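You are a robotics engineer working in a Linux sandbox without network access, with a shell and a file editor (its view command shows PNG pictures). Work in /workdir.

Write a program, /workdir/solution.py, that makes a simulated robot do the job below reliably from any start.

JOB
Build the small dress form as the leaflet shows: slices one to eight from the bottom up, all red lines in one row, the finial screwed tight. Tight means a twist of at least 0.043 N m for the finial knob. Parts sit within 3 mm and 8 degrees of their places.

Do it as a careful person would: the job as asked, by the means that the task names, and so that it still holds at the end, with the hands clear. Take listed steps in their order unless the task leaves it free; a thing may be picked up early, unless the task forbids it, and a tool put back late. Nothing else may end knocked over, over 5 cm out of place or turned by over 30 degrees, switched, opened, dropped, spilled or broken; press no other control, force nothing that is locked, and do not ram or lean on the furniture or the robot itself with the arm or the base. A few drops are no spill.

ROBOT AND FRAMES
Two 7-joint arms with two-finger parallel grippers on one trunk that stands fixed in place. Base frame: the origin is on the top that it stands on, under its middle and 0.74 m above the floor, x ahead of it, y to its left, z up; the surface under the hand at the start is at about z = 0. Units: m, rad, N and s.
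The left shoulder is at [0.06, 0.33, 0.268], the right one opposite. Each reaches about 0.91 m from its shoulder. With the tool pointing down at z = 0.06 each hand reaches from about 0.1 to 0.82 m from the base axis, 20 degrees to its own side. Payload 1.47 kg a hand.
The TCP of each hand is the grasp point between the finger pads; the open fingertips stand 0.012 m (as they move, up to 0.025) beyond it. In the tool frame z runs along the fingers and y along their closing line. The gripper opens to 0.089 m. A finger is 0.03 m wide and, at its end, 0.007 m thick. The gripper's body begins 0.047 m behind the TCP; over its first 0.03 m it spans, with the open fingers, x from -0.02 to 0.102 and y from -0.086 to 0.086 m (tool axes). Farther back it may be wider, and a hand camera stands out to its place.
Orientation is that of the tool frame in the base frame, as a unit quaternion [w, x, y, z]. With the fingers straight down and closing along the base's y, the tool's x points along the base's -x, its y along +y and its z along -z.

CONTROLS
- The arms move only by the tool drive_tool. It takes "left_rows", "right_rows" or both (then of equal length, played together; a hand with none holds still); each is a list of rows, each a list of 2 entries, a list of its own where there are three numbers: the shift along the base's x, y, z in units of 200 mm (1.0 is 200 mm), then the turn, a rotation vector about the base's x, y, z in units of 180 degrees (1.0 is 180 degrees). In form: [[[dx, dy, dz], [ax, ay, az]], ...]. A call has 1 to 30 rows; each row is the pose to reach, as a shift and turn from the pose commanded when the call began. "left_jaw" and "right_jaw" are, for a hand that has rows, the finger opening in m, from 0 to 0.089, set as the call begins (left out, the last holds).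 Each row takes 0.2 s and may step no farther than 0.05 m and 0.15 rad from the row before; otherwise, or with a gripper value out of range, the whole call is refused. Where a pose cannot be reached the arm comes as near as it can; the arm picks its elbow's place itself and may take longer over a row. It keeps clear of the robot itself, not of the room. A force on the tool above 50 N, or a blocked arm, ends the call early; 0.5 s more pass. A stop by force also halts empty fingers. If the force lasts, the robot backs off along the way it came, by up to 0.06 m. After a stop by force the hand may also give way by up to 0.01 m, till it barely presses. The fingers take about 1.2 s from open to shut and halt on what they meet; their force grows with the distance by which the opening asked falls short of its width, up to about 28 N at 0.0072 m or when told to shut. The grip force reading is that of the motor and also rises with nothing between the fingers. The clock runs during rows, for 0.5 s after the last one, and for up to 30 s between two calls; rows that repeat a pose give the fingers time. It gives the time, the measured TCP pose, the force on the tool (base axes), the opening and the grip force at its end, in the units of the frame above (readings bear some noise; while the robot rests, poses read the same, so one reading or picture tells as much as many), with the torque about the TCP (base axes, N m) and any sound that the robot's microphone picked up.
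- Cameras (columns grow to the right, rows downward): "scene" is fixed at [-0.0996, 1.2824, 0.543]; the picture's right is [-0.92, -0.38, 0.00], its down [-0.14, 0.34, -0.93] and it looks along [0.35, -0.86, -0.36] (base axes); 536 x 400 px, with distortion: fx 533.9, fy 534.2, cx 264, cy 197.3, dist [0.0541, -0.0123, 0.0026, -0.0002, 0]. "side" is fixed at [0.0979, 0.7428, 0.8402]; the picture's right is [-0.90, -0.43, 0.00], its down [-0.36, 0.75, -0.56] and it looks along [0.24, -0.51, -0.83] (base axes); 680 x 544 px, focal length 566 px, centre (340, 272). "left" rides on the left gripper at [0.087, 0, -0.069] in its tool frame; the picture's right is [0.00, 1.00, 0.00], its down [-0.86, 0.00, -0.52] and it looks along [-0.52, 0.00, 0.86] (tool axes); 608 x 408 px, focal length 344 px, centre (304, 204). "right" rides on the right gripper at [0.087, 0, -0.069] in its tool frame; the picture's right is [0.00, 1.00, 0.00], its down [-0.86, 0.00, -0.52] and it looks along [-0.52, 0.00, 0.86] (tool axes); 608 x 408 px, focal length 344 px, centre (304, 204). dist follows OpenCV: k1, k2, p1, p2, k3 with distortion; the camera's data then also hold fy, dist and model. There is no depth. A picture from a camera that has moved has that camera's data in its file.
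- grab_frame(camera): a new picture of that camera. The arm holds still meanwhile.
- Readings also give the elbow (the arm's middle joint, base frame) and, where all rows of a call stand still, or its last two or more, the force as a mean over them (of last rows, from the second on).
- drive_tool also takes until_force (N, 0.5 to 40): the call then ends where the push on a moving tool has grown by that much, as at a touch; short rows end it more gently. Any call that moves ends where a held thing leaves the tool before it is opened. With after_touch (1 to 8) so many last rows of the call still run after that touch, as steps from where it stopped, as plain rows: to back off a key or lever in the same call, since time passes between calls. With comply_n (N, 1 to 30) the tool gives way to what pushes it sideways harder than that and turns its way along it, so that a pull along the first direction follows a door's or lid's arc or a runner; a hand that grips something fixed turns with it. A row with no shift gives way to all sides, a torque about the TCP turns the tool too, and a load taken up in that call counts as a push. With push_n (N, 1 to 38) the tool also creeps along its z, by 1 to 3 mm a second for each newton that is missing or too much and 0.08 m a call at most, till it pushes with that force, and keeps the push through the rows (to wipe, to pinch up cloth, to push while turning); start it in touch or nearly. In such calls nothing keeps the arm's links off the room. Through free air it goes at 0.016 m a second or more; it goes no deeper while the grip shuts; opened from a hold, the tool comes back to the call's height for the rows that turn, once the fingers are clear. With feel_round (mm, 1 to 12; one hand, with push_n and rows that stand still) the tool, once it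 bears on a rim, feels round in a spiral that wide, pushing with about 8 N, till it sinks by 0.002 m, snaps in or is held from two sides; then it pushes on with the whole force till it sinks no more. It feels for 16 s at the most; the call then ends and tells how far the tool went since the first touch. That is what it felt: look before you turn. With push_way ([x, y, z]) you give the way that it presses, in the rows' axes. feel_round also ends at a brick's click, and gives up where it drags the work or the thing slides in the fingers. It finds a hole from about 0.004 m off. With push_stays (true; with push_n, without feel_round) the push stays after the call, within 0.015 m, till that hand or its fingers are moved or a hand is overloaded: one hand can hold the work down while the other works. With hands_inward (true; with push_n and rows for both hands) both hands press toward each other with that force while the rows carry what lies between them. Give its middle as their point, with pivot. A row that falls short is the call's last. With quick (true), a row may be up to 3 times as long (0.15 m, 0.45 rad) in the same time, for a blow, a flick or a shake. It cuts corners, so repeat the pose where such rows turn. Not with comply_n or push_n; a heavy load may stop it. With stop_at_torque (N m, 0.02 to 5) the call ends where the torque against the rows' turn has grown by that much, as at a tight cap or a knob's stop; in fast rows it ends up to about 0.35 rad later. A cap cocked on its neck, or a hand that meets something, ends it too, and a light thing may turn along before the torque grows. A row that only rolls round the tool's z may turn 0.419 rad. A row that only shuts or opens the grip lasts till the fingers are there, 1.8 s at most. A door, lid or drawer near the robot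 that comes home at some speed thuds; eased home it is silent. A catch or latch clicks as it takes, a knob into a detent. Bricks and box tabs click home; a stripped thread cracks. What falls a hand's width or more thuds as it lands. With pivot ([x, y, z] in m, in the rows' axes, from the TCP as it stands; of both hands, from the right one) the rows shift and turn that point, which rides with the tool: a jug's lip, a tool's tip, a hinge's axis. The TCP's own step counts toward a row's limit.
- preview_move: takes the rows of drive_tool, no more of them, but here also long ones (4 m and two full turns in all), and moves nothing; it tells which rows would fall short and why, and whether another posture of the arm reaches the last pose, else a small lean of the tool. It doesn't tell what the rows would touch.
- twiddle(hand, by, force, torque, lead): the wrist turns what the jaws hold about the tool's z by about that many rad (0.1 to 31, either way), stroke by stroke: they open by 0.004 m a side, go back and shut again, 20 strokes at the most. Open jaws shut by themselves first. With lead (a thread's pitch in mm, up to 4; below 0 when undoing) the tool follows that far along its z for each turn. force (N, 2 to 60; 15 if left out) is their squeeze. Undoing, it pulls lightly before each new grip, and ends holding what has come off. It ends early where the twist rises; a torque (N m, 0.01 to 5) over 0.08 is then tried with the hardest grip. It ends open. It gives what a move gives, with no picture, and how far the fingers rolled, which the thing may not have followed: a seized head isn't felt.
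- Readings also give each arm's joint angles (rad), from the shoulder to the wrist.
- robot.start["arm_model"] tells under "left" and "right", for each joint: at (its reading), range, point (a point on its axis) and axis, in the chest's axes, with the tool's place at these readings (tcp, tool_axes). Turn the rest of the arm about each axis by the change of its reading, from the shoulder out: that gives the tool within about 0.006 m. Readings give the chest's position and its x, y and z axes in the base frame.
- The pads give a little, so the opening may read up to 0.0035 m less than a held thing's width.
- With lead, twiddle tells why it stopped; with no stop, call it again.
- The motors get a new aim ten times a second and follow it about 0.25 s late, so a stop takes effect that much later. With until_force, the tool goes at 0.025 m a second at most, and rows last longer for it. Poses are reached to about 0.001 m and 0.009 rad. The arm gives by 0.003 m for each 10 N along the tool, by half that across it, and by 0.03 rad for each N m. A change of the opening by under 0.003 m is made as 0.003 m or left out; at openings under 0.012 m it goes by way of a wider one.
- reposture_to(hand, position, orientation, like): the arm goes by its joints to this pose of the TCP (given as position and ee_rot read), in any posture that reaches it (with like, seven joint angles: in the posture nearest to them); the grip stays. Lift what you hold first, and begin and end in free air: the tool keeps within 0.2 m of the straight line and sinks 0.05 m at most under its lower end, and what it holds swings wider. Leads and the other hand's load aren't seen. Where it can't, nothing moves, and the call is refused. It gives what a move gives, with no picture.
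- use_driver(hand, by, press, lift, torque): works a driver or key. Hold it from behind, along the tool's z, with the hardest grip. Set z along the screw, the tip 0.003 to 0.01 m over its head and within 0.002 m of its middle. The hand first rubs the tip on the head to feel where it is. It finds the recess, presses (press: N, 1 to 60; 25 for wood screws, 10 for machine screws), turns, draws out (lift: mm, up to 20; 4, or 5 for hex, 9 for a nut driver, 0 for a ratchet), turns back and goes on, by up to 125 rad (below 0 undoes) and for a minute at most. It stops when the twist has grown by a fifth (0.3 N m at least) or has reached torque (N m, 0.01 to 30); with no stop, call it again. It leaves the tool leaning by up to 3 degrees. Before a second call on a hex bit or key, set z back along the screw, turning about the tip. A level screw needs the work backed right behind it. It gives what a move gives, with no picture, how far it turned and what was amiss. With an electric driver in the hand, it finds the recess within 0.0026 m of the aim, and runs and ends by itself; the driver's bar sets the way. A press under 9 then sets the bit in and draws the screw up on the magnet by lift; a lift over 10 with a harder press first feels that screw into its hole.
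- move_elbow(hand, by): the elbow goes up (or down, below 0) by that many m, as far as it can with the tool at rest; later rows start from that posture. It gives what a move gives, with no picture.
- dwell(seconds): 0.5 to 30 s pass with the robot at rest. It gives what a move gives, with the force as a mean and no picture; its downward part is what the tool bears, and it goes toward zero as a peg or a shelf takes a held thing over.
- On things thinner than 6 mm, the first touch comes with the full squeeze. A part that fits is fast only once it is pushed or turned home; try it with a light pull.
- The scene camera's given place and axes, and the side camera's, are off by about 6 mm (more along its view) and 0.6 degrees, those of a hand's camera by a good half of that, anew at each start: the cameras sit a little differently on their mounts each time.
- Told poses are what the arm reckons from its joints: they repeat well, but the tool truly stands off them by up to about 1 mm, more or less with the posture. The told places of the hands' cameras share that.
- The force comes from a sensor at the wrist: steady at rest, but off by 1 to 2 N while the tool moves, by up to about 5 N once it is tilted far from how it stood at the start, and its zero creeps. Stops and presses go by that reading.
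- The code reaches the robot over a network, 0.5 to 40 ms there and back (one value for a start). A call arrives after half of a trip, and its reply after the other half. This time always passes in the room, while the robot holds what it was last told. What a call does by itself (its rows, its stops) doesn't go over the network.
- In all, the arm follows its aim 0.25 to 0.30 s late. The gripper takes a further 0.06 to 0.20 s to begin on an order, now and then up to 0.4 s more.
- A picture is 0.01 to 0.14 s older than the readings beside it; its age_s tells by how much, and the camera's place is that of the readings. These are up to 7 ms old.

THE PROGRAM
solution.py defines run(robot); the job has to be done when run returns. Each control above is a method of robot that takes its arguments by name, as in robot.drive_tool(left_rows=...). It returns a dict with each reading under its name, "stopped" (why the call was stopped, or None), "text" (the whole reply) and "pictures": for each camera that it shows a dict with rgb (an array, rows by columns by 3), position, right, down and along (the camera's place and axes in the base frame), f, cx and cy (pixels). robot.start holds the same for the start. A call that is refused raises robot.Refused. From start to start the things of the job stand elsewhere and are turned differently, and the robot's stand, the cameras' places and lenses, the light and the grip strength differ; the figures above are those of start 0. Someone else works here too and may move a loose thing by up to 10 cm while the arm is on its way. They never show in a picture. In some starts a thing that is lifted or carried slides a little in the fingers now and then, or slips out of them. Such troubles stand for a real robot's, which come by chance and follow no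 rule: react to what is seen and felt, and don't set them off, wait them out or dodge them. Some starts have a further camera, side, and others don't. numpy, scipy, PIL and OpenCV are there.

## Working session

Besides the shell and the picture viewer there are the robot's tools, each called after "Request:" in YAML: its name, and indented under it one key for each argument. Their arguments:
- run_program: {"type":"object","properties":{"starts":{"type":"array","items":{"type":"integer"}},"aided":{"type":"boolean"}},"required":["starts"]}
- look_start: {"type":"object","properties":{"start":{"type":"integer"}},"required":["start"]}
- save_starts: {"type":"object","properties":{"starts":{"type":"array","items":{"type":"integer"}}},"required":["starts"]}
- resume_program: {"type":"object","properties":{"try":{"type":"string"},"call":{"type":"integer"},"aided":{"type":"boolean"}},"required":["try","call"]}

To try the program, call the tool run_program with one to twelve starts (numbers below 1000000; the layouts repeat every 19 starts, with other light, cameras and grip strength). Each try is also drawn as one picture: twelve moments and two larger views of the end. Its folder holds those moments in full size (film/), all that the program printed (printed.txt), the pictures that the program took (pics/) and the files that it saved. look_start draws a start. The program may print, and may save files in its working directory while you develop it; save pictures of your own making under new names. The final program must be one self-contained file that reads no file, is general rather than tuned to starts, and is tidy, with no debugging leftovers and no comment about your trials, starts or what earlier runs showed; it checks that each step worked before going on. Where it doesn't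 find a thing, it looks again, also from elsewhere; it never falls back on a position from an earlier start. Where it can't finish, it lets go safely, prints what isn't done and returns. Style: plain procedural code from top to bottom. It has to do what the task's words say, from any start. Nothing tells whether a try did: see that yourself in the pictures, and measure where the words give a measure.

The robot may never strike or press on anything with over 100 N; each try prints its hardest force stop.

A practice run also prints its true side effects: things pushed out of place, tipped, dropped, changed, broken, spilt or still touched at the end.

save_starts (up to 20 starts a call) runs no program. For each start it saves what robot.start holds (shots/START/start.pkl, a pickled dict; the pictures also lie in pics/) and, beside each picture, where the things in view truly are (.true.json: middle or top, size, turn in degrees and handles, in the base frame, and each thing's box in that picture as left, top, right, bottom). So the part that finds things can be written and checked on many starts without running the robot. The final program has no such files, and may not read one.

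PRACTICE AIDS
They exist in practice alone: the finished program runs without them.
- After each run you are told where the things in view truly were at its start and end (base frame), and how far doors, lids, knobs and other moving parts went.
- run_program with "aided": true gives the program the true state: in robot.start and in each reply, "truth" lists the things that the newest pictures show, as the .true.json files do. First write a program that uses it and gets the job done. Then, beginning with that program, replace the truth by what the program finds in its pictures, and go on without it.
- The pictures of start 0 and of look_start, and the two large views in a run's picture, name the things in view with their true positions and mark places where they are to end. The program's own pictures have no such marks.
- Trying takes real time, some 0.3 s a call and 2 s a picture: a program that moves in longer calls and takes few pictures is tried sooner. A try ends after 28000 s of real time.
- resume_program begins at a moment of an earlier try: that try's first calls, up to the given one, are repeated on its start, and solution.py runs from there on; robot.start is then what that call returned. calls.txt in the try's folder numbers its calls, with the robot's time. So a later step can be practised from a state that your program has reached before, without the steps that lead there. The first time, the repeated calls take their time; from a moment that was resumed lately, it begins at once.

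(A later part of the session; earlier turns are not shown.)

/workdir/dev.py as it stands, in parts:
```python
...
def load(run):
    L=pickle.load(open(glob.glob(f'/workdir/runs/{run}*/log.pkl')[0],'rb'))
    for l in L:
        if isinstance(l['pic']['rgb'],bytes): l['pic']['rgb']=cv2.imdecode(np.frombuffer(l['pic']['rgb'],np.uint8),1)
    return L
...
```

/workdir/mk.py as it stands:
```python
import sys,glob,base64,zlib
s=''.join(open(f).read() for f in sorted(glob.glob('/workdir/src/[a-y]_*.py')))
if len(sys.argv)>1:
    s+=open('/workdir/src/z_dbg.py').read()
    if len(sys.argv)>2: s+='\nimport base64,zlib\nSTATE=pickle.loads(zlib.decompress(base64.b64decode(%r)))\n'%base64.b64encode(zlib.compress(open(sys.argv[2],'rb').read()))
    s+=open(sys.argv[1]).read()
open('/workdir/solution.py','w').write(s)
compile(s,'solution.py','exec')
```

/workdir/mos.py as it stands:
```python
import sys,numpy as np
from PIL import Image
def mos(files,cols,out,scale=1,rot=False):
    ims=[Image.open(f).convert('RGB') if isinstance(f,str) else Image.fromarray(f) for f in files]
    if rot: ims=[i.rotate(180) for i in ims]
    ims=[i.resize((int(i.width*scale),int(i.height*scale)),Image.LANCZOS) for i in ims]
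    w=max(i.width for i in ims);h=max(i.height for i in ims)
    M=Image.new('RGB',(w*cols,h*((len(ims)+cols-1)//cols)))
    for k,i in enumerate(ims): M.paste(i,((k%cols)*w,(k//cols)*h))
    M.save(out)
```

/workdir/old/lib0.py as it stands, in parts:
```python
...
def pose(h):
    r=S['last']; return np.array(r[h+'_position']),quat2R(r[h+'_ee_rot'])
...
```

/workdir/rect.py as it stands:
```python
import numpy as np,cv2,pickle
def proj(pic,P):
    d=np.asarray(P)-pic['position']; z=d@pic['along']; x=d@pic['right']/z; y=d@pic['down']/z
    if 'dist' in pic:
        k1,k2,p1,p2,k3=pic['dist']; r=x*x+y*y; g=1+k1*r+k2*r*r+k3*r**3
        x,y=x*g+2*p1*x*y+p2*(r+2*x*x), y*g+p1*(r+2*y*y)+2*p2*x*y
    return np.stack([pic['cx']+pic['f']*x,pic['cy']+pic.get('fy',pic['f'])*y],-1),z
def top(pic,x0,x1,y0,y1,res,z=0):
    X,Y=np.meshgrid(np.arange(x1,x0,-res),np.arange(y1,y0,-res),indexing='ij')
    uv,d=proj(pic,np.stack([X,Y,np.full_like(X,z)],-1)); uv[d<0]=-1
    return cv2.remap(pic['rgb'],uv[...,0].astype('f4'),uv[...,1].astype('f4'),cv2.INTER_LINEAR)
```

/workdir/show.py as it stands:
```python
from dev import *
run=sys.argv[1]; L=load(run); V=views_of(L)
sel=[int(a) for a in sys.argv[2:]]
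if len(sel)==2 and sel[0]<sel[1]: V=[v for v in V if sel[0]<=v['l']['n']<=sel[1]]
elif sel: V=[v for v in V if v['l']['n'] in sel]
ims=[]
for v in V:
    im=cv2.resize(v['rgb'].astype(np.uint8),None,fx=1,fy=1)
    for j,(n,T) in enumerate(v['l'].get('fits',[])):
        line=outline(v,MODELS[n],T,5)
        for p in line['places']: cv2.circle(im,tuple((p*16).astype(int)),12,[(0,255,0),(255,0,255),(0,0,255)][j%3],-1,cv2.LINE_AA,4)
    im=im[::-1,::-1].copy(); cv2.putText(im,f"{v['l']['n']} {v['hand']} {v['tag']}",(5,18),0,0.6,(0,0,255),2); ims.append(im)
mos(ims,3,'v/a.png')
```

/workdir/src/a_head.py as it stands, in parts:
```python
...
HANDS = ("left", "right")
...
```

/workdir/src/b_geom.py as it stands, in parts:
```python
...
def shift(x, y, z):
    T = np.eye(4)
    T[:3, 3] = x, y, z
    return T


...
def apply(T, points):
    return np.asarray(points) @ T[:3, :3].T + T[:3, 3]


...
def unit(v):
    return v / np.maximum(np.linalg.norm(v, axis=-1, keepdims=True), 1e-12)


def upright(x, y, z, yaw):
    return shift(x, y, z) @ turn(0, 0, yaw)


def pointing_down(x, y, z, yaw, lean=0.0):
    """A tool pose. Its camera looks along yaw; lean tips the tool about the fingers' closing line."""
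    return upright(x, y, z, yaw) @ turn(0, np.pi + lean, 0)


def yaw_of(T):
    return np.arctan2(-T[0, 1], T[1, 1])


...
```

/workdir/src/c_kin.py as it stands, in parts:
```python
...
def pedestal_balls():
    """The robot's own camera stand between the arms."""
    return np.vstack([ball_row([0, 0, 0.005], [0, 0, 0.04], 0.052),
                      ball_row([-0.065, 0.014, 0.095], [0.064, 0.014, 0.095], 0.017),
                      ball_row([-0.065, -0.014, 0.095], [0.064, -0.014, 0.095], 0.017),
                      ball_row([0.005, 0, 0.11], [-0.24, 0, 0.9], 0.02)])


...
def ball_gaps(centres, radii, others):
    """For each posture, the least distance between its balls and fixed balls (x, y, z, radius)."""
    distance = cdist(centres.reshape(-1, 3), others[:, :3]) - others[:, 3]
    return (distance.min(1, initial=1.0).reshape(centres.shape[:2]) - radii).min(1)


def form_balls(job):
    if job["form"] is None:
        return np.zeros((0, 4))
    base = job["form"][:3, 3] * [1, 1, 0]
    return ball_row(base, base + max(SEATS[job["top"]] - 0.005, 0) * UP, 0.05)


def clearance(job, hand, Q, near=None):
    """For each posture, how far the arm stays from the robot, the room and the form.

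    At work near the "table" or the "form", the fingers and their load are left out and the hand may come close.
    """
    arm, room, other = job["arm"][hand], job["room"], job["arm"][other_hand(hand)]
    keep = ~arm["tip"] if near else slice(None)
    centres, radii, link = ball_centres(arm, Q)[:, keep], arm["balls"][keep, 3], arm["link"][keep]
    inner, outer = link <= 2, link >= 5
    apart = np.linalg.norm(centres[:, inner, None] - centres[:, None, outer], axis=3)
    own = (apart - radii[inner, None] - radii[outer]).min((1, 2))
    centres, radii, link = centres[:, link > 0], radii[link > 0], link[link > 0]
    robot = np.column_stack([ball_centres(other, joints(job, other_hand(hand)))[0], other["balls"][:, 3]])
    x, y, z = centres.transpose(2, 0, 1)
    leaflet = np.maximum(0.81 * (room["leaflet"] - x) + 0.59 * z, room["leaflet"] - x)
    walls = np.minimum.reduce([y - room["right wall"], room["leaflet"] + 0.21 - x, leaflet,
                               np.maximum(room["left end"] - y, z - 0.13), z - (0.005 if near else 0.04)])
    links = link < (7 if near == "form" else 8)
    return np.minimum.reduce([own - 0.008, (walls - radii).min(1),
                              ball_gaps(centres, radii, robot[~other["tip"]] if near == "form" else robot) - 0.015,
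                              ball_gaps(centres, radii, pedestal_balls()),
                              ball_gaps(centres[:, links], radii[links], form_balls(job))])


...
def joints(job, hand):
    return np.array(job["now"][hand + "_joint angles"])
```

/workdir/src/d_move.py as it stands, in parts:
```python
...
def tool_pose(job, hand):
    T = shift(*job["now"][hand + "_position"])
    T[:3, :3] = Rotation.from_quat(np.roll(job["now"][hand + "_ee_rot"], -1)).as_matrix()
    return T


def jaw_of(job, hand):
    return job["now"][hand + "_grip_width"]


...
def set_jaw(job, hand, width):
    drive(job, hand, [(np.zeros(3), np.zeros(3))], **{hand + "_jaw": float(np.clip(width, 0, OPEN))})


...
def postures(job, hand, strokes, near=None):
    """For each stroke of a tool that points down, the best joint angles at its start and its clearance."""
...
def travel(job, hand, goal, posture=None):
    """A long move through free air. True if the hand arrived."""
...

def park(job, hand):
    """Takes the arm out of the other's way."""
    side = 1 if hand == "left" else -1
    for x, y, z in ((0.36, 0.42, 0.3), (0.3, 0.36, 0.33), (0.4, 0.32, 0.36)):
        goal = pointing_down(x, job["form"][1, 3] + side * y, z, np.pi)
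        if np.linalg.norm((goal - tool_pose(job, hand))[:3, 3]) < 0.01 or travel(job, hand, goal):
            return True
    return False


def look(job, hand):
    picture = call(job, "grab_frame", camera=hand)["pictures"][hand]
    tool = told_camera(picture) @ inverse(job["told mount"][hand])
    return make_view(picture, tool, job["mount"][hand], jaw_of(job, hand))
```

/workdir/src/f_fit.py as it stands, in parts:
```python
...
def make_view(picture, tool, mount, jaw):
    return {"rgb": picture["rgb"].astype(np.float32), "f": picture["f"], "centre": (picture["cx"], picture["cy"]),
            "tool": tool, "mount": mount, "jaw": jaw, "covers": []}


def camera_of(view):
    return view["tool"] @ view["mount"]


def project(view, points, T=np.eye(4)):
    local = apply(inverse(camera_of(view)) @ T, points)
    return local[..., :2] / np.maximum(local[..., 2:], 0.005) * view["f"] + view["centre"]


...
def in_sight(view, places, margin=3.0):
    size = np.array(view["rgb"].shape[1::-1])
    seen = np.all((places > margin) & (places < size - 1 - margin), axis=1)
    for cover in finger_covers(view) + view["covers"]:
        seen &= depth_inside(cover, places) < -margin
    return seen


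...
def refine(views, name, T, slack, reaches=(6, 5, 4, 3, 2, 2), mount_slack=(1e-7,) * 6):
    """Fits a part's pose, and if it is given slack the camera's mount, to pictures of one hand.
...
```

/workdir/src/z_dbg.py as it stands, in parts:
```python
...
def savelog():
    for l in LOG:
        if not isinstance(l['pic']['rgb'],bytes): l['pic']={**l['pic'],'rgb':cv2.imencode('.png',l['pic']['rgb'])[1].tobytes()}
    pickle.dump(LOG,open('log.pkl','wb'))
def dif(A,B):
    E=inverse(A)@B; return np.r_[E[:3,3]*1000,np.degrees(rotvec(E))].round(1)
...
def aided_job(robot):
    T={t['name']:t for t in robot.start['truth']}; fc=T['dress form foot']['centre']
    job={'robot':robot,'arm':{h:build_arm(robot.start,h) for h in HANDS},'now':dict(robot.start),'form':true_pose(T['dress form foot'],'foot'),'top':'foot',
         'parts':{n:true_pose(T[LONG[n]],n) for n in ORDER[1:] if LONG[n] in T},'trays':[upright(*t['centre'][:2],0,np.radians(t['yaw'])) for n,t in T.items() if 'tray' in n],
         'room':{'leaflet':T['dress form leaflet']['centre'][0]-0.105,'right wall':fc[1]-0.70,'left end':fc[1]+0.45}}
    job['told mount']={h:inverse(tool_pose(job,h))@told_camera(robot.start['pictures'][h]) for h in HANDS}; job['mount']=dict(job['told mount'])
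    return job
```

Request:
resume_program:
  try: "011_start8"
  call: 259
  aided: true

```text
start 8: the program ran to its end; ended at 518 s after 25 calls; force stops 0; side effects: none; picture: runs/012_start8/film.png
truly, at the start (base frame, m): dress form foot middle [0.364, -0.036, 0.015], turned -110.0 degrees; turned stem middle [0.16, -0.137, 0.018], turned -117.0 degrees; oval plate middle [0.271, 0.122, 0.016], turned -88.0 degrees; thigh slice middle [0.359, -0.203, 0.019], turned -86.0 degrees; hip slice middle [0.439, 0.253, 0.019], turned -95.0 degrees; high hip slice middle [0.444, -0.327, 0.019], turned -81.0 degrees; waist slice middle [0.356, 0.126, 0.019], turned -91.0 degrees; midriff slice middle [0.354, -0.327, 0.019], turned -84.0 degrees; bust slice middle [0.26, 0.247, 0.019], turned -97.0 degrees; chest slice middle [0.457, -0.182, 0.019], turned 95.0 degrees; shoulder slice middle [0.35, 0.25, 0.019], turned -80.0 degrees; neck block middle [0.466, 0.156, 0.018], turned 28.0 degrees; finial knob middle [0.462, -0.41, 0.011], turned 10.0 degrees; stem tray middle [0.357, -0.265, 0.005], turned -90.0 degrees; slice tray middle [0.354, 0.188, 0.005], turned -88.0 degrees; dress form leaflet middle [0.63, -0.044, 0.133], turned -89.0 degrees
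truly, at the end (base frame, m): dress form foot middle [0.364, -0.036, 0.015], turned -110.0 degrees; turned stem middle [0.364, -0.036, 0.036], turned -109.0 degrees; oval plate middle [0.365, -0.036, 0.056], turned -109.0 degrees; thigh slice middle [0.367, -0.036, 0.071], turned -109.0 degrees; hip slice middle [0.367, -0.036, 0.089], turned -109.0 degrees; high hip slice middle [0.367, -0.036, 0.107], turned -109.0 degrees; waist slice middle [0.366, -0.035, 0.124], turned -109.0 degrees; midriff slice middle [0.364, -0.034, 0.142], turned -109.0 degrees; bust slice middle [0.362, -0.033, 0.16], turned -109.0 degrees; chest slice middle [0.362, -0.033, 0.178], turned -109.0 degrees; shoulder slice middle [0.366, -0.034, 0.196], turned -111.0 degrees; neck block middle [0.367, -0.034, 0.213], turned -115.0 degrees; finial knob middle [0.367, -0.034, 0.228], turned -116.0 degrees; yellow t-shirt middle [0.341, 0.507, 0.032], its own corners (two of the hem, then the upper outer ends) [[0.337, 0.586, 0.001], [0.345, 0.514, 0.001], [0.243, 0.458, 0.001], [0.418, 0.562, 0.001]], the middle of its top edge [0.318, 0.423, 0.005], 20% lying open; dress form leaflet middle [0.63, -0.044, 0.133], turned -89.0 degrees; slice tray middle [0.353, 0.188, 0.005], turned -88.0 degrees
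0,0) stm(-0.5,0.5,0,0) ple(0.1,0.8,0,0) sl1(-0.3,0.9,0,0) sl2(-1.5,1.5,0,0) sl3(-1.2,1.0,0,1) sl4(-1.8,1.6,-1,1) sl5(-2.1,1.9,-1,1) sl6(-2.4,1.4,-1,1) sl7(-2.7,1.8,-1,1) sl8(-2.2,2.6,-1,1) nek(-2.5,3.0,-1,1) fil(-2.5,3.0,5,0)
 left #9 t353.1 [365.3 -29.6 166.3] yaw -110.2 F [0.1, 0.2, 0.7] M [0.03, -0.01, -0.04] w 0.0547 13.4
 left #10 t354.1 [365.3 -29.6 166.3] yaw -110.2 F [0.0, 0.3, 0.5] M [0.01, -0.01, -0.01] w 0.0547 12.9
gripped fot(0.4,0.8,0,0) stm(0.4,0.8,0,0) ple(0.1,0.8,-1,0) sl1(-0.6,1.8,-1,0) sl2(-1.0,2.8,-1,0) sl3(-0.9,3.2,-1,1) sl4(-1.2,2.9,-1,1) sl5(-1.9,4.1,-1,1) sl6(-1.6,4.9,-1,1) sl7(-1.5,4.3,-1,1) sl8(-1.0,5.2,-1,1) nek(-1.3,5.5,0,1) fil(-1.7,6.5,6,0)
   ! 13 t417 twiddle fingers rolled: 18.85|strokes: 7
 twiddle right #13 t417.0 [367.7 -35.5 255.8] yaw 70.2 F [0.4, 0.2, -0.4] M [-0.02, 0.04, 0.0] w 0.0323 0.0
 left #13 t417.0 [365.6 -29.4 166.2] yaw -110.2 F [-0.2, 0.1, 0.7] M [0.07, -0.01, -0.02] w 0.0547 13.0
tw fot(0.4,0.8,0,0) stm(0.4,0.8,0,0) ple(-0.2,1.7,0,1) sl1(-0.6,1.8,-1,1) sl2(-0.9,2.8,-1,1) sl3(-0.9,3.2,-1,1) sl4(-1.6,3.8,0,1) sl5(-1.9,4.1,0,1) sl6(-1.6,4.9,0,1) sl7(-1.5,4.3,0,1) sl8(-1.9,4.8,0,0) nek(-1.3,5.5,0,-4) fil(-1.3,5.5,3,13)
   ! 15 t477 twiddle fingers rolled: 15.882|strokes: 6
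 twiddle right #15 t476.9 [367.5 -35.1 255.4] yaw 59.7 F [0.2, 0.4, 0.1] M [-0.05, 0.03, 0.0] w 0.0323 0.0
 left #15 t476.9 [365.6 -29.4 166.2] yaw -110.2 F [-0.4, -0.2, 0.6] M [0.04, 0.02, -0.03] w 0.0547 12.9
tw fot(0.4,0.8,0,0) stm(0.4,0.8,0,1) ple(-0.2,1.7,0,1) sl1(-0.6,1.8,-1,1) sl2(-0.9,2.8,-1,1) sl3(-0.9,3.2,-1,1) sl4(-1.6,3.8,0,1) sl5(-1.9,4.1,0,1) sl6(-1.6,4.9,0,1) sl7(-1.5,4.3,0,1) sl8(-1.9,4.8,0,-1) nek(-1.3,5.5,0,-5) fil(-1.3,5.5,0,-167)
   ! 17 t510 twiddle fingers rolled: 3.316|strokes: 4|stopped: the twist at the wrist rose to the torque asked for
 twiddle right #17 t510.1 [366.9 -34.8 255.7] yaw -152.2 F [0.1, 0.1, 0.0] M [0.0, 0.01, 0.0] w 0.0326 0.2
 left #17 t510.1 [365.6 -29.4 166.2] yaw -110.2 F [-0.6, 0.2, 0.7] M [0.08, 0.0, 0.03] w 0.0547 12.8
tw fot(0.4,0.8,0,0) stm(0.4,0.8,0,1) ple(-0.2,1.7,0,1) sl1(-0.6,1.8,0,1) sl2(-0.9,2.8,0,1) sl3(-0.9,3.2,0,1) sl4(-1.6,3.8,0,1) sl5(-1.9,4.1,0,1) sl6(-1.6,4.9,0,1) sl7(-1.5,4.3,0,1) sl8(-2.8,4.5,0,-1) nek(-2.2,5.2,0,-5) fil(-2.2,5.2,0,-6)
end fot(0.4,0.8,0,0) stm(0.4,0.8,0,1) ple(0.1,0.8,0,1) sl1(-0.6,1.8,0,1) sl2(-0.6,1.9,0,1) sl3(-0.6,2.3,0,1) sl4(-1.2,2.9,-1,1) sl5(-1.5,3.2,-1,1) sl6(-1.8,2.7,-1,1) sl7(-1.8,2.1,-1,1) sl8(-2.1,2.6,-1,-1) nek(-2.5,3.0,-1,-5) fil(-2.5,3.0,-1,-6)
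```

```bash
cd /workdir && head -22 runs/012_start8/printed.txt | cut -c1-330; python3 show.py 012; python3 - <<'E'
from mos import mos
import glob
f=sorted(glob.glob('/workdir/runs/012_start8/film/*'))
print(f)
mos([f[i] for i in (1,3,6)],3,'/workdir/v/b.png')
E
```

```text
before fot(0.4,0.8,0,0) stm(-0.5,0.5,0,0) ple(0.1,0.8,0,0) sl1(-0.3,0.9,0,0) sl2(-1.5,1.5,0,0) sl3(-1.2,1.0,-1,1) sl4(-1.8,1.6,-1,1) sl5(-2.1,1.9,-1,1) sl6(-2.4,1.4,-1,1) sl7(-2.7,1.8,-1,1) sl8(-3.1,2.3,-1,1) nek(-2.5,3.0,-1,0) fil(-2.5,3.0,5,0)
 right #1 t342.2 [367.3 -33.3 258.4] yaw -110.4 F [0.1, 0.3, 1.1] M [-0.06, 0.02, 0.0] w 0.0221 28.0
 left #1 t342.2 [360.2 385.3 299.9] yaw -180.0 F [0.0, -0.1, 0.0] M [0.02, -0.01, 0.01] w 0.0397 0.1
[((0, 0), 32), ((1, 0), 16), ((1, 0.2), 32), ((2, 0), -1000), ((3, 0), -1000), ((3, 0.2), -1000)]
(0, 0) 0.03200000000000002 [-0.19  0.46  0.32  2.26  1.28  1.56  0.46]
travel True
 left #4 t347.1 [392.8  45.3 166.1] yaw -110.1 F [0.0, 0.1, 0.4] M [0.07, -0.03, 0.0] w 0.0883 0.0
[-0.176  0.463  0.302  2.258  1.281  1.566  0.456]
slice 4 [-0.9  1.2 -0.8 -0.   0.   0. ] 0.33064204
slice 5 [-1.7  1.5 -0.9 -0.   0.   0.7] 0.35576802
slice 6 [-4.5  1.2 -2.4  0.   0.   0.5] 0.32196808
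slice 7 [-2.9  1.5 -0.9  0.   0.   0.7] 0.30910525
slice 8 [-2.1  1.2  0.2  0.   0.  -0.8] 0.3697284
glide True
 left #6 t351.0 [365.3 -29.7 165.8] yaw -110.2 F [-0.1, 0.2, 0.0] M [0.01, -0.01, 0.01] w 0.0883 0.0
round fot(0.4,0.8,0,0) stm(-0.5,0.5,0,0) ple(0.1,0.8,0,0) sl1(-0.3,0.9,0,0) sl2(-1.5,1.5,0,0) sl3(-1.2,1.0,0,1) sl4(-1.8,1.6,-1,1) sl5(-2.1,1.9,-1,1) sl6(-2.4,1.4,-1,1) sl7(-2.7,1.8,-1,1) sl8(-2.2,2.6,-1,1) nek(-2.5,3.0,-1,1) fil(-2.5,3.0,5,0)
 left #9 t353.1 [365.3 -29.6 166.3] yaw -110.2 F [0.1, 0.2, 0.7] M [0.03, -0.01, -0.04] w 0.0547 13.4
 left #10 t354.1 [365.3 -29.6 166.3] yaw -110.2 F [0.0, 0.3, 0.5] M [0.01, -0.01, -0.01] w 0.0547 12.9
gripped fot(0.4,0.8,0,0) stm(0.4,0.8,0,0) ple(0.1,0.8,-1,0) sl1(-0.6,1.8,-1,0) sl2(-1.0,2.8,-1,0) sl3(-0.9,3.2,-1,1) sl4(-1.2,2.9,-1,1) sl5(-1.9,4.1,-1,1) sl6(-1.6,4.9,-1,1) sl7(-1.5,4.3,-1,1) sl8(-1.0,5.2,-1,1) nek(-1.3,5.5,0,1) fil(-1.7,6.5,6,0)
   ! 13 t417 twiddle fingers rolled: 18.85|strokes: 7
 twiddle right #13 t417.0 [367.7 -35.5 255.8] yaw 70.2 F [0.4, 0.2, -0.4] M [-0.02, 0.04, 0.0] w 0.0323 0.0
 left #13 t417.0 [365.6 -29.4 166.2] yaw -110.2 F [-0.2, 0.1, 0.7] M [0.07, -0.01, -0.02] w 0.0547 13.0
['/workdir/runs/012_start8/film/00_0s.png', '/workdir/runs/012_start8/film/01_26s.png', '/workdir/runs/012_start8/film/02_54s.png', '/workdir/runs/012_start8/film/03_90s.png', '/workdir/runs/012_start8/film/04_113s.png', '/workdir/runs/012_start8/film/05_143s.png', '/workdir/runs/012_start8/film/06_178s.png', '/workdir/runs/012_start8/film/07_223s.png', '/workdir/runs/012_start8/film/08_278s.png', '/workdir/runs/012_start8/film/09_354s.png', '/workdir/runs/012_start8/film/10_477s.png', '/workdir/runs/012_start8/film/11_518s.png']
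```

View /workdir/v/a.png

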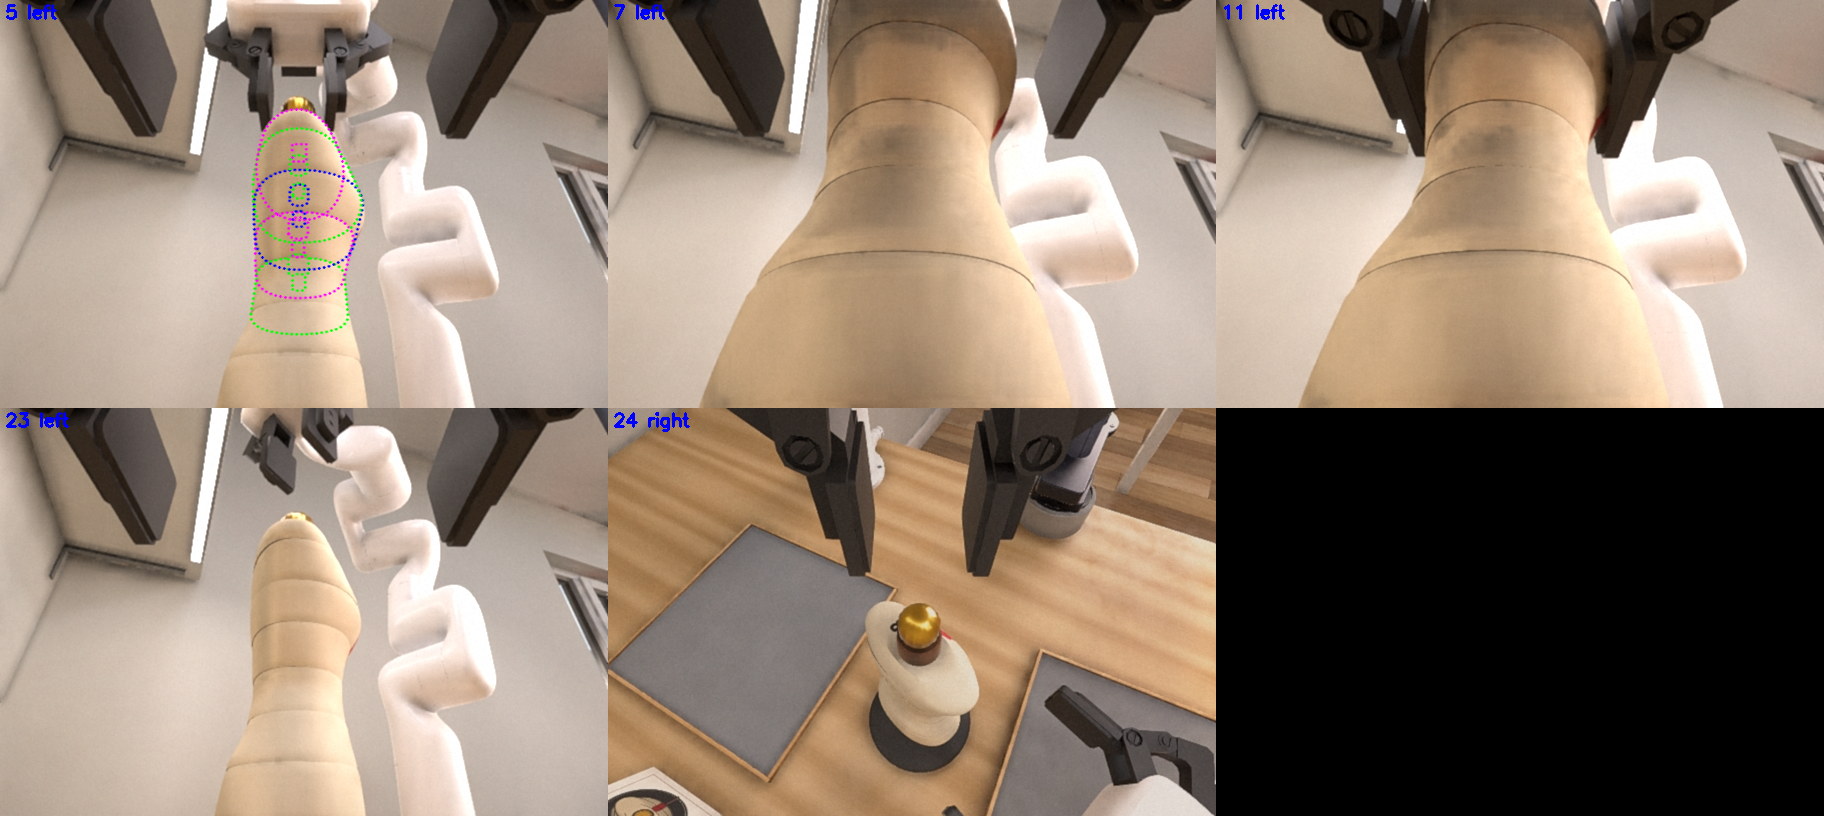

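View /workdir/v/b.png

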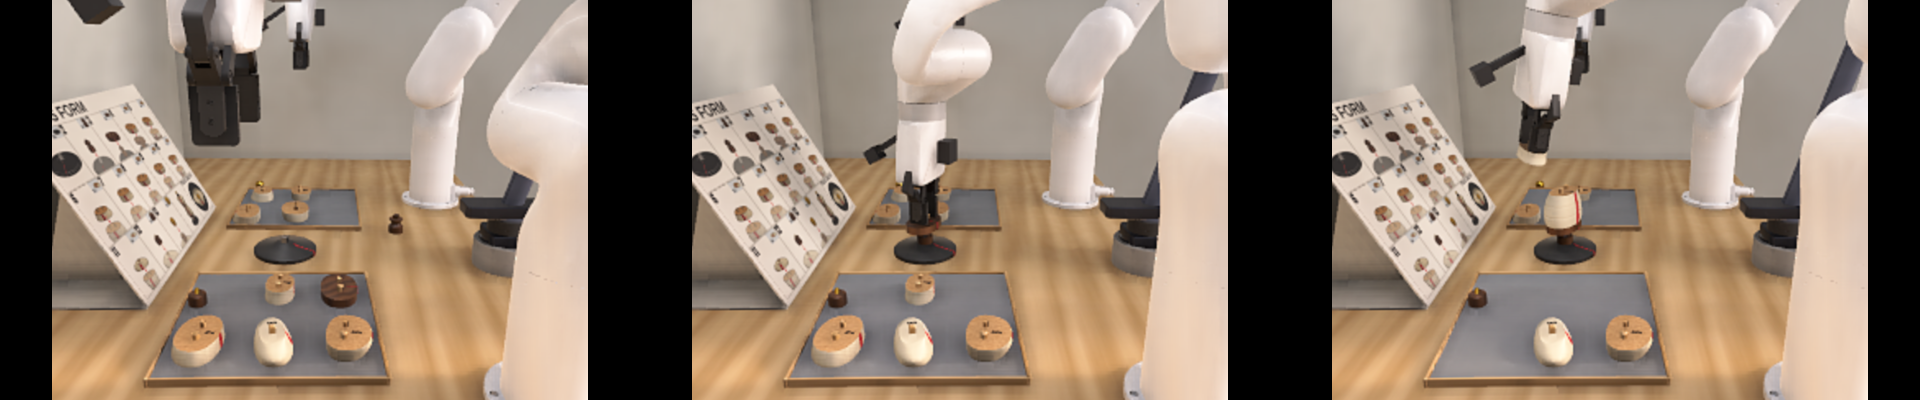

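```bash
cd /workdir && python3 - <<'E'
s=open('src/c_kin.py').read()
old=s[s.index('    leaflet = np.maximum'):s.index('    links = link <')]
new='''    ahead, aside = room["leaflet"] - x, y - room["middle"]
    leaflet = np.maximum.reduce([0.81 * ahead + 0.59 * z, ahead, np.abs(aside) - 0.27])
    cloth = np.maximum(0.45 - aside, z - 0.13)
    walls = np.minimum.reduce([aside + 0.69, ahead + 0.21, leaflet, cloth, z - (0.005 if near else 0.04)])
'''
s=s.replace(old,new); open('src/c_kin.py','w').write(s)
s=open('src/d_move.py').read()
s=s.replace('job["form"][1, 3] + side * y','job["room"]["middle"] + side * y').replace("< 0.004\n\n\n\ndef park","< 0.004\n\n\ndef park")
open('src/d_move.py','w').write(s)
s=open('src/z_dbg.py').read()
s=s.replace("'room':{'leaflet':T['dress form leaflet']['centre'][0]-0.105,'right wall':fc[1]-0.70,'left end':fc[1]+0.45}}","'room':{'leaflet':T['dress form leaflet']['centre'][0]-0.105,'middle':fc[1]}}")
open('src/z_dbg.py','w').write(s)
E
cat > src/h_survey.py <<'E'


# ---------------------------------------------------------------- looking round

def fixed_balls(job):
    """What stands on the table and may hide a part: the arms' columns, the camera stand and the form."""
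    columns = [arm["balls"][arm["link"] == 0] for arm in job["arm"].values()]
    return np.vstack([*columns, pedestal_balls()[:20], form_balls(job)])


def table_spots(job, x, y, reach_x, reach_y):
    """A grid of places round (x, y) at which a part might stand."""
    spots = np.mgrid[x - reach_x:x + reach_x:0.025, y - reach_y:y + reach_y:0.025, 0.02:0.021].reshape(3, -1).T
    aside, ahead = spots[:, 1] - job["room"]["middle"], job["room"]["leaflet"] - spots[:, 0]
    free = ball_gaps(spots[:, None], 0.015, fixed_balls(job)) > 0
    return spots[free & (spots[:, 0] > -0.04) & (ahead > np.where(np.abs(aside) < 0.2, 0, -0.1)) & (aside > -0.66)]


def spots_shown(job, hand, tool, spots, distance):
    """Which spots the hand's camera would show well from this pose."""
    view = {**job["lens"][hand], "tool": tool, "mount": job["mount"][hand], "jaw": jaw_of(job, hand), "covers": []}
    eye, balls = camera_of(view)[:3, 3], fixed_balls(job)
    rays = spots - eye
    length = np.linalg.norm(rays, axis=1)
    shown = in_sight(view, project(view, spots), 0.035 * view["f"] / distance)
    shown &= (length < 1.25 * distance) & (rays[:, 2] < -0.72 * length)
    along = np.clip(unit(rays) @ (balls[:, :3] - eye).T, 0, length[:, None] - 0.02)
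    passing = np.sqrt(np.abs(((balls[:, :3] - eye) ** 2).sum(1) - along * (2 * unit(rays) @ (balls[:, :3] - eye).T - along)))
    return shown & np.all(passing > balls[:, 3] + 0.01, axis=1)


def views_over(job, hand, spots, distance):
    """Moves the hand from one vantage to the next till its camera has shown the spots, and yields each view."""
    rng, tools = job["chance"], []
    for spot in spots[rng.integers(0, len(spots), 120)] if len(spots) else ():
        inward = job["arm"][hand]["point"][0] - spot
        tool = pointing_down(*spot, np.arctan2(inward[1], inward[0]) + rng.uniform(-1.9, 1.9), rng.uniform(-0.3, 0.3))
        camera = tool @ job["mount"][hand]
        tools.append(shift(*(spot - apply(camera, [0, -0.12 * distance, distance]))) @ tool)
    if not tools:
        return
    Q, gaps = postures(job, hand, np.array(tools)[:, None])
    tools, Q = np.array(tools)[gaps > 0.015], Q[gaps > 0.015]
    shown = np.array([spots_shown(job, hand, tool, spots, distance) for tool in tools]).reshape(len(tools), len(spots))
    while shown.sum(1).max(initial=0) > min(2, len(spots) // 4):
        best = np.argmax(shown.sum(1) / (4 + np.abs(Q - joints(job, hand)).max(1)))
        if travel(job, hand, tools[best], Q[best]):
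            yield look(job, hand)
            shown[:, shown[best]] = False
        shown[best] = False
E
cat > ex10.py <<'E'

def calibrate(job, hand):
    x,y,_=job['form'][:3,3]
    strokes=[[pointing_down(x,y,0.01,yaw,lean)@shift(0,0,-d)] for yaw,lean,d in [(0.9,0,0.08),(1.7,0,0.2),(2.5,0,0.07),(np.pi,0.4,0.1),(-2.5,0,0.2),(-1.7,0,0.08),(-0.9,0,0.16),(0,0,0.1),(np.pi,0,0.12)]]
    Q,gaps=postures(job,hand,strokes,'table'); views=[]
    job['tag']='foot'
    for i in np.argsort(Q[:,6]*(1 if joints(job,hand)[6]<0 else -1)):
        if gaps[i]>0.012 and travel(job,hand,strokes[i][0],Q[i]): views.append(look(job,hand))
    T,M=refine(views,'foot',job['form'],[.01,.01,.0005,.002,.002,.1],(25,10,9,9,7,6,5,4,3,2,2),[.005]*3+[.01]*3)
    print('calib',hand,len(views),dif(job['form'],T),dif(job['mount'][hand],M))
    job['mount'][hand]=M; job['form']=upright(T[0,3],T[1,3],0,yaw_of(T))

def run(robot):
    job=aided_job(robot); form,room=job['form'],job['room']
    job['lens']={h:make_view(robot.start['pictures'][h],None,None,0) for h in HANDS}; job['chance']=np.random.default_rng(0)
    job['form']=None; job['room']={'leaflet':0.42,'middle':0.15}
    try:
        for h in HANDS: set_jaw(job,h,0.02)
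        print([park(job,h) for h in HANDS])
        job['tag']='find'
        print('find',len(list(views_over(job,'right',table_spots(job,0.3,0.06,0.12,0.2),0.38))))
        job['form']=form; job['room']={'leaflet':form[0,3]+0.125,'middle':form[1,3]}
        for h,side in (('right',-1),('left',1)):
            calibrate(job,h); job['room']=room
            job['tag']='survey'; t=time.process_time()
            spots=table_spots(job,0.26,form[1,3]+side*0.22,0.26,0.22)
            print(h,len(spots),len(list(views_over(job,h,spots,0.27))),'t',job['now']['time'],time.process_time()-t)
            park(job,h)
    finally: savelog()
E
python3 mk.py ex10.py
```

```text
(no output)
```

Request:
run_program:
  starts: [26,28]
  aided: true

```text
start 26: the program ran to its end; ended at 100 s after 82 calls; force stops 0; side effects: none; picture: runs/013_start26/film.png
truly, at the start (base frame, m): dress form foot middle [0.214, 0.01, 0.015], turned 139.0 degrees; turned stem middle [0.083, -0.145, 0.018], turned 108.0 degrees; oval plate middle [0.172, 0.173, 0.016], turned -90.0 degrees; thigh slice middle [0.263, -0.159, 0.019], turned -82.0 degrees; hip slice middle [0.345, 0.297, 0.019], turned -97.0 degrees; high hip slice middle [0.172, -0.288, 0.019], turned 80.0 degrees; waist slice middle [0.256, 0.173, 0.019], turned -93.0 degrees; midriff slice middle [0.338, -0.372, 0.013], turned 153.0 degrees; bust slice middle [0.059, 0.212, 0.013], turned -79.0 degrees; chest slice middle [0.334, -0.13, 0.019], turned 93.0 degrees; shoulder slice middle [0.215, 0.295, 0.019], turned -99.0 degrees; neck block middle [0.322, 0.149, 0.018], turned 180.0 degrees; finial knob middle [0.182, -0.213, 0.017], turned -71.0 degrees; dress form leaflet middle [0.52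, 0.003, 0.133], turned -90.0 degrees; stem tray middle [0.265, -0.221, 0.005], turned -86.0 degrees; slice tray middle [0.257, 0.235, 0.005], turned -90.0 degrees
truly, at the end (base frame, m): dress form foot middle [0.278, 0.007, 0.015], turned 138.0 degrees; turned stem middle [0.083, -0.145, 0.018], turned 108.0 degrees; oval plate middle [0.172, 0.173, 0.016], turned -90.0 degrees; thigh slice middle [0.263, -0.159, 0.019], turned -82.0 degrees; hip slice middle [0.345, 0.297, 0.019], turned -97.0 degrees; high hip slice middle [0.172, -0.288, 0.019], turned 80.0 degrees; waist slice middle [0.256, 0.173, 0.019], turned -93.0 degrees; midriff slice middle [0.338, -0.372, 0.013], turned 153.0 degrees; bust slice middle [0.059, 0.212, 0.013], turned -79.0 degrees; chest slice middle [0.334, -0.13, 0.019], turned 93.0 degrees; shoulder slice middle [0.215, 0.295, 0.019], turned -99.0 degrees; neck block middle [0.322, 0.149, 0.018], turned 180.0 degrees; finial knob middle [0.182, -0.213, 0.017], turned -71.0 degrees; yellow t-shirt middle [0.241, 0.557, 0.032], its own corners (two of the hem, then the upper outer ends) [[0.237, 0.636, 0.001], [0.245, 0.564, 0.001], [0.143, 0.508, 0.001], [0.318, 0.612, 0.001]], the middle of its top edge [0.218, 0.473, 0.005], 20% lying open; stem tray middle [0.265, -0.221, 0.005], turned -86.0 degrees; slice tray middle [0.257, 0.235, 0.005], turned -90.0 degrees
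[True, True]
find 2
calib right 9 [-0.5 -1.4 -0.2  0.   0.   0.2] [ 0.9  2.4 -1.9 -0.3 -0.2 -0.1]
right 308 10 t 56.7 0.3701763439999999
calib left 9 [-0.1 -0.   0.  -0.   0.   0.3] [-2.5  0.7  0.7  0.2  0.6  0.4]
left 306 8 t 97.8 0.36218595500000017

start 28: the program ran to its end; ended at 106 s after 87 calls; force stops 0; side effects: none; picture: runs/013_start28/film.png
truly, at the start (base frame, m): dress form foot middle [0.276, 0.216, 0.015], turned -70.0 degrees; oval plate middle [0.172, 0.373, 0.016], turned -90.0 degrees; thigh slice middle [0.272, 0.037, 0.019], turned -87.0 degrees; hip slice middle [0.346, 0.455, 0.019], turned 87.0 degrees; high hip slice middle [0.355, -0.089, 0.019], turned -82.0 degrees; waist slice middle [0.256, 0.373, 0.019], turned -93.0 degrees; midriff slice middle [0.248, -0.053, 0.019], turned 4.0 degrees; bust slice middle [0.053, 0.489, 0.013], turned -168.0 degrees; chest slice middle [0.352, 0.035, 0.019], turned -89.0 degrees; shoulder slice middle [0.217, 0.497, 0.019], turned 119.0 degrees; neck block middle [0.314, 0.373, 0.018], turned -3.0 degrees; finial knob middle [0.283, -0.137, 0.017], turned 131.0 degrees; dress form leaflet middle [0.521, 0.21, 0.133], turned -90.0 degrees; stem tray middle [0.269, -0.026, 0.005], turned -91.0 degrees; yellow t-shirt middle [0.241, 0.757, 0.032], its own corners (two of the hem, then the upper outer ends) [[0.237, 0.836, 0.001], [0.245, 0.764, 0.001], [0.143, 0.708, 0.001], [0.318, 0.812, 0.001]], the middle of its top edge [0.218, 0.673, 0.005], 20% lying open
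truly, at the end (base frame, m): dress form foot middle [0.276, 0.216, 0.015], turned -70.0 degrees; turned stem middle [0.023, 0.085, 0.018], turned 32.0 degrees; oval plate middle [0.172, 0.373, 0.016], turned -90.0 degrees; thigh slice middle [0.272, 0.037, 0.019], turned -87.0 degrees; hip slice middle [0.346, 0.455, 0.019], turned 87.0 degrees; high hip slice middle [0.355, -0.089, 0.019], turned -82.0 degrees; waist slice middle [0.256, 0.373, 0.019], turned -93.0 degrees; midriff slice middle [0.248, -0.053, 0.019], turned 4.0 degrees; bust slice middle [0.053, 0.489, 0.013], turned -168.0 degrees; chest slice middle [0.352, 0.035, 0.019], turned -89.0 degrees; shoulder slice middle [0.217, 0.497, 0.019], turned 119.0 degrees; neck block middle [0.314, 0.373, 0.018], turned -3.0 degrees; finial knob middle [0.283, -0.137, 0.017], turned 131.0 degrees; yellow t-shirt middle [0.241, 0.757, 0.032], its own corners (two of the hem, then the upper outer ends) [[0.237, 0.836, 0.001], [0.245, 0.764, 0.001], [0.143, 0.708, 0.001], [0.318, 0.812, 0.001]], the middle of its top edge [0.218, 0.673, 0.005], 20% lying open; stem tray middle [0.269, -0.026, 0.005], turned -91.0 degrees; slice tray middle [0.257, 0.435, 0.005], turned -90.0 degrees
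[True, True]
find 2
calib right 8 [-0.5  0.3  0.  -0.   0.  -0.1] [-2.  -0.5 -0.2 -0.4  0.1  0.1]
right 325 10 t 61.3 0.9507783139999999
calib left 8 [ 0.6 -0.2 -0.  -0.  -0.  -0.3] [-1.2  4.  -0.2 -0.1  0.1  0.1]
left 313 9 t 101.7 0.5074385820000002
```

```bash
cd /workdir && python3 - <<'E'
from dev import *
L=load('013_start26')
for l in L:
    f=[t for t in l['read'].get('truth',[]) if t['name']=='dress form foot']
    print(l['n'],l['cam'],l['tag'],'t%.0f'%l['read']['time'],np.round(l['read'][l['cam']+'_position'],2),f[0]['centre'] if f else '')
ims=[]
for l in L:
    if l['tag'] in('survey','find'):
        im=l['pic']['rgb'][::-1,::-1].copy(); cv2.putText(im,str(l['n']),(5,25),0,1,(0,0,255),2); ims.append(im)
mos(ims,5,'v/a.png',0.62)
E
```

```text
6 right find t13 [0.3  0.07 0.31] [0.214, 0.01, 0.015]
8 right find t15 [0.39 0.07 0.29] [0.214, 0.01, 0.015]
10 right foot t18 [0.21 0.01 0.21] [0.214, 0.01, 0.015]
12 right foot t20 [0.18 0.01 0.1 ] [0.214, 0.01, 0.015]
14 right foot t21 [0.21 0.01 0.08] [0.278, 0.007, 0.015]
16 right foot t23 [0.21 0.01 0.13] [0.278, 0.007, 0.015]
18 right foot t24 [0.21 0.01 0.21] [0.278, 0.007, 0.015]
20 right foot t26 [0.21 0.01 0.09] [0.278, 0.007, 0.015]
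22 right foot t28 [0.21 0.01 0.17] [0.278, 0.007, 0.015]
24 right foot t30 [0.22 0.01 0.11] [0.278, 0.007, 0.015]
26 right foot t32 [0.22 0.01 0.09] [0.278, 0.007, 0.015]
28 right survey t35 [ 0.19 -0.1   0.19] [0.278, 0.007, 0.015]
30 right survey t37 [ 0.34 -0.32  0.19] [0.278, 0.007, 0.015]
32 right survey t39 [ 0.35 -0.21  0.2 ] [0.278, 0.007, 0.015]
34 right survey t42 [ 0.23 -0.29  0.2 ] [0.278, 0.007, 0.015]
36 right survey t44 [ 0.25 -0.07  0.2 ] [0.278, 0.007, 0.015]
38 right survey t46 [ 0.02 -0.15  0.2 ] [0.278, 0.007, 0.015]
40 right survey t49 [ 0.28 -0.33  0.19] [0.278, 0.007, 0.015]
42 right survey t51 [ 0.08 -0.12  0.2 ] [0.278, 0.007, 0.015]
44 right survey t54 [ 0.21 -0.37  0.19] [0.278, 0.007, 0.015]
46 right survey t57 [ 0.46 -0.37  0.19] [0.278, 0.007, 0.015]
49 left foot t63 [0.22 0.01 0.17] [0.278, 0.007, 0.015]
51 left foot t65 [0.22 0.01 0.11] [0.278, 0.007, 0.015]
53 left foot t66 [0.21 0.01 0.09] [0.278, 0.007, 0.015]
55 left foot t68 [0.22 0.01 0.21] [0.278, 0.007, 0.015]
57 left foot t70 [0.22 0.01 0.08] [0.278, 0.007, 0.015]
59 left foot t71 [0.22 0.01 0.13] [0.278, 0.007, 0.015]
61 left foot t73 [0.22 0.01 0.21] [0.278, 0.007, 0.015]
63 left foot t74 [0.18 0.01 0.1 ] [0.278, 0.007, 0.015]
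65 left foot t76 [0.22 0.01 0.09] [0.278, 0.007, 0.015]
67 left survey t78 [0.23 0.11 0.2 ] [0.278, 0.007, 0.015]
69 left survey t80 [0.32 0.36 0.2 ] [0.278, 0.007, 0.015]
71 left survey t82 [0.4  0.17 0.19] [0.278, 0.007, 0.015]
73 left survey t85 [0.08 0.16 0.2 ] [0.278, 0.007, 0.015]
75 left survey t88 [0.2  0.44 0.2 ] [0.278, 0.007, 0.015]
77 left survey t92 [0.43 0.26 0.2 ] [0.278, 0.007, 0.015]
79 left survey t94 [0.14 0.19 0.2 ] [0.278, 0.007, 0.015]
81 left survey t98 [0.11 0.44 0.19] [0.278, 0.007, 0.015]
```

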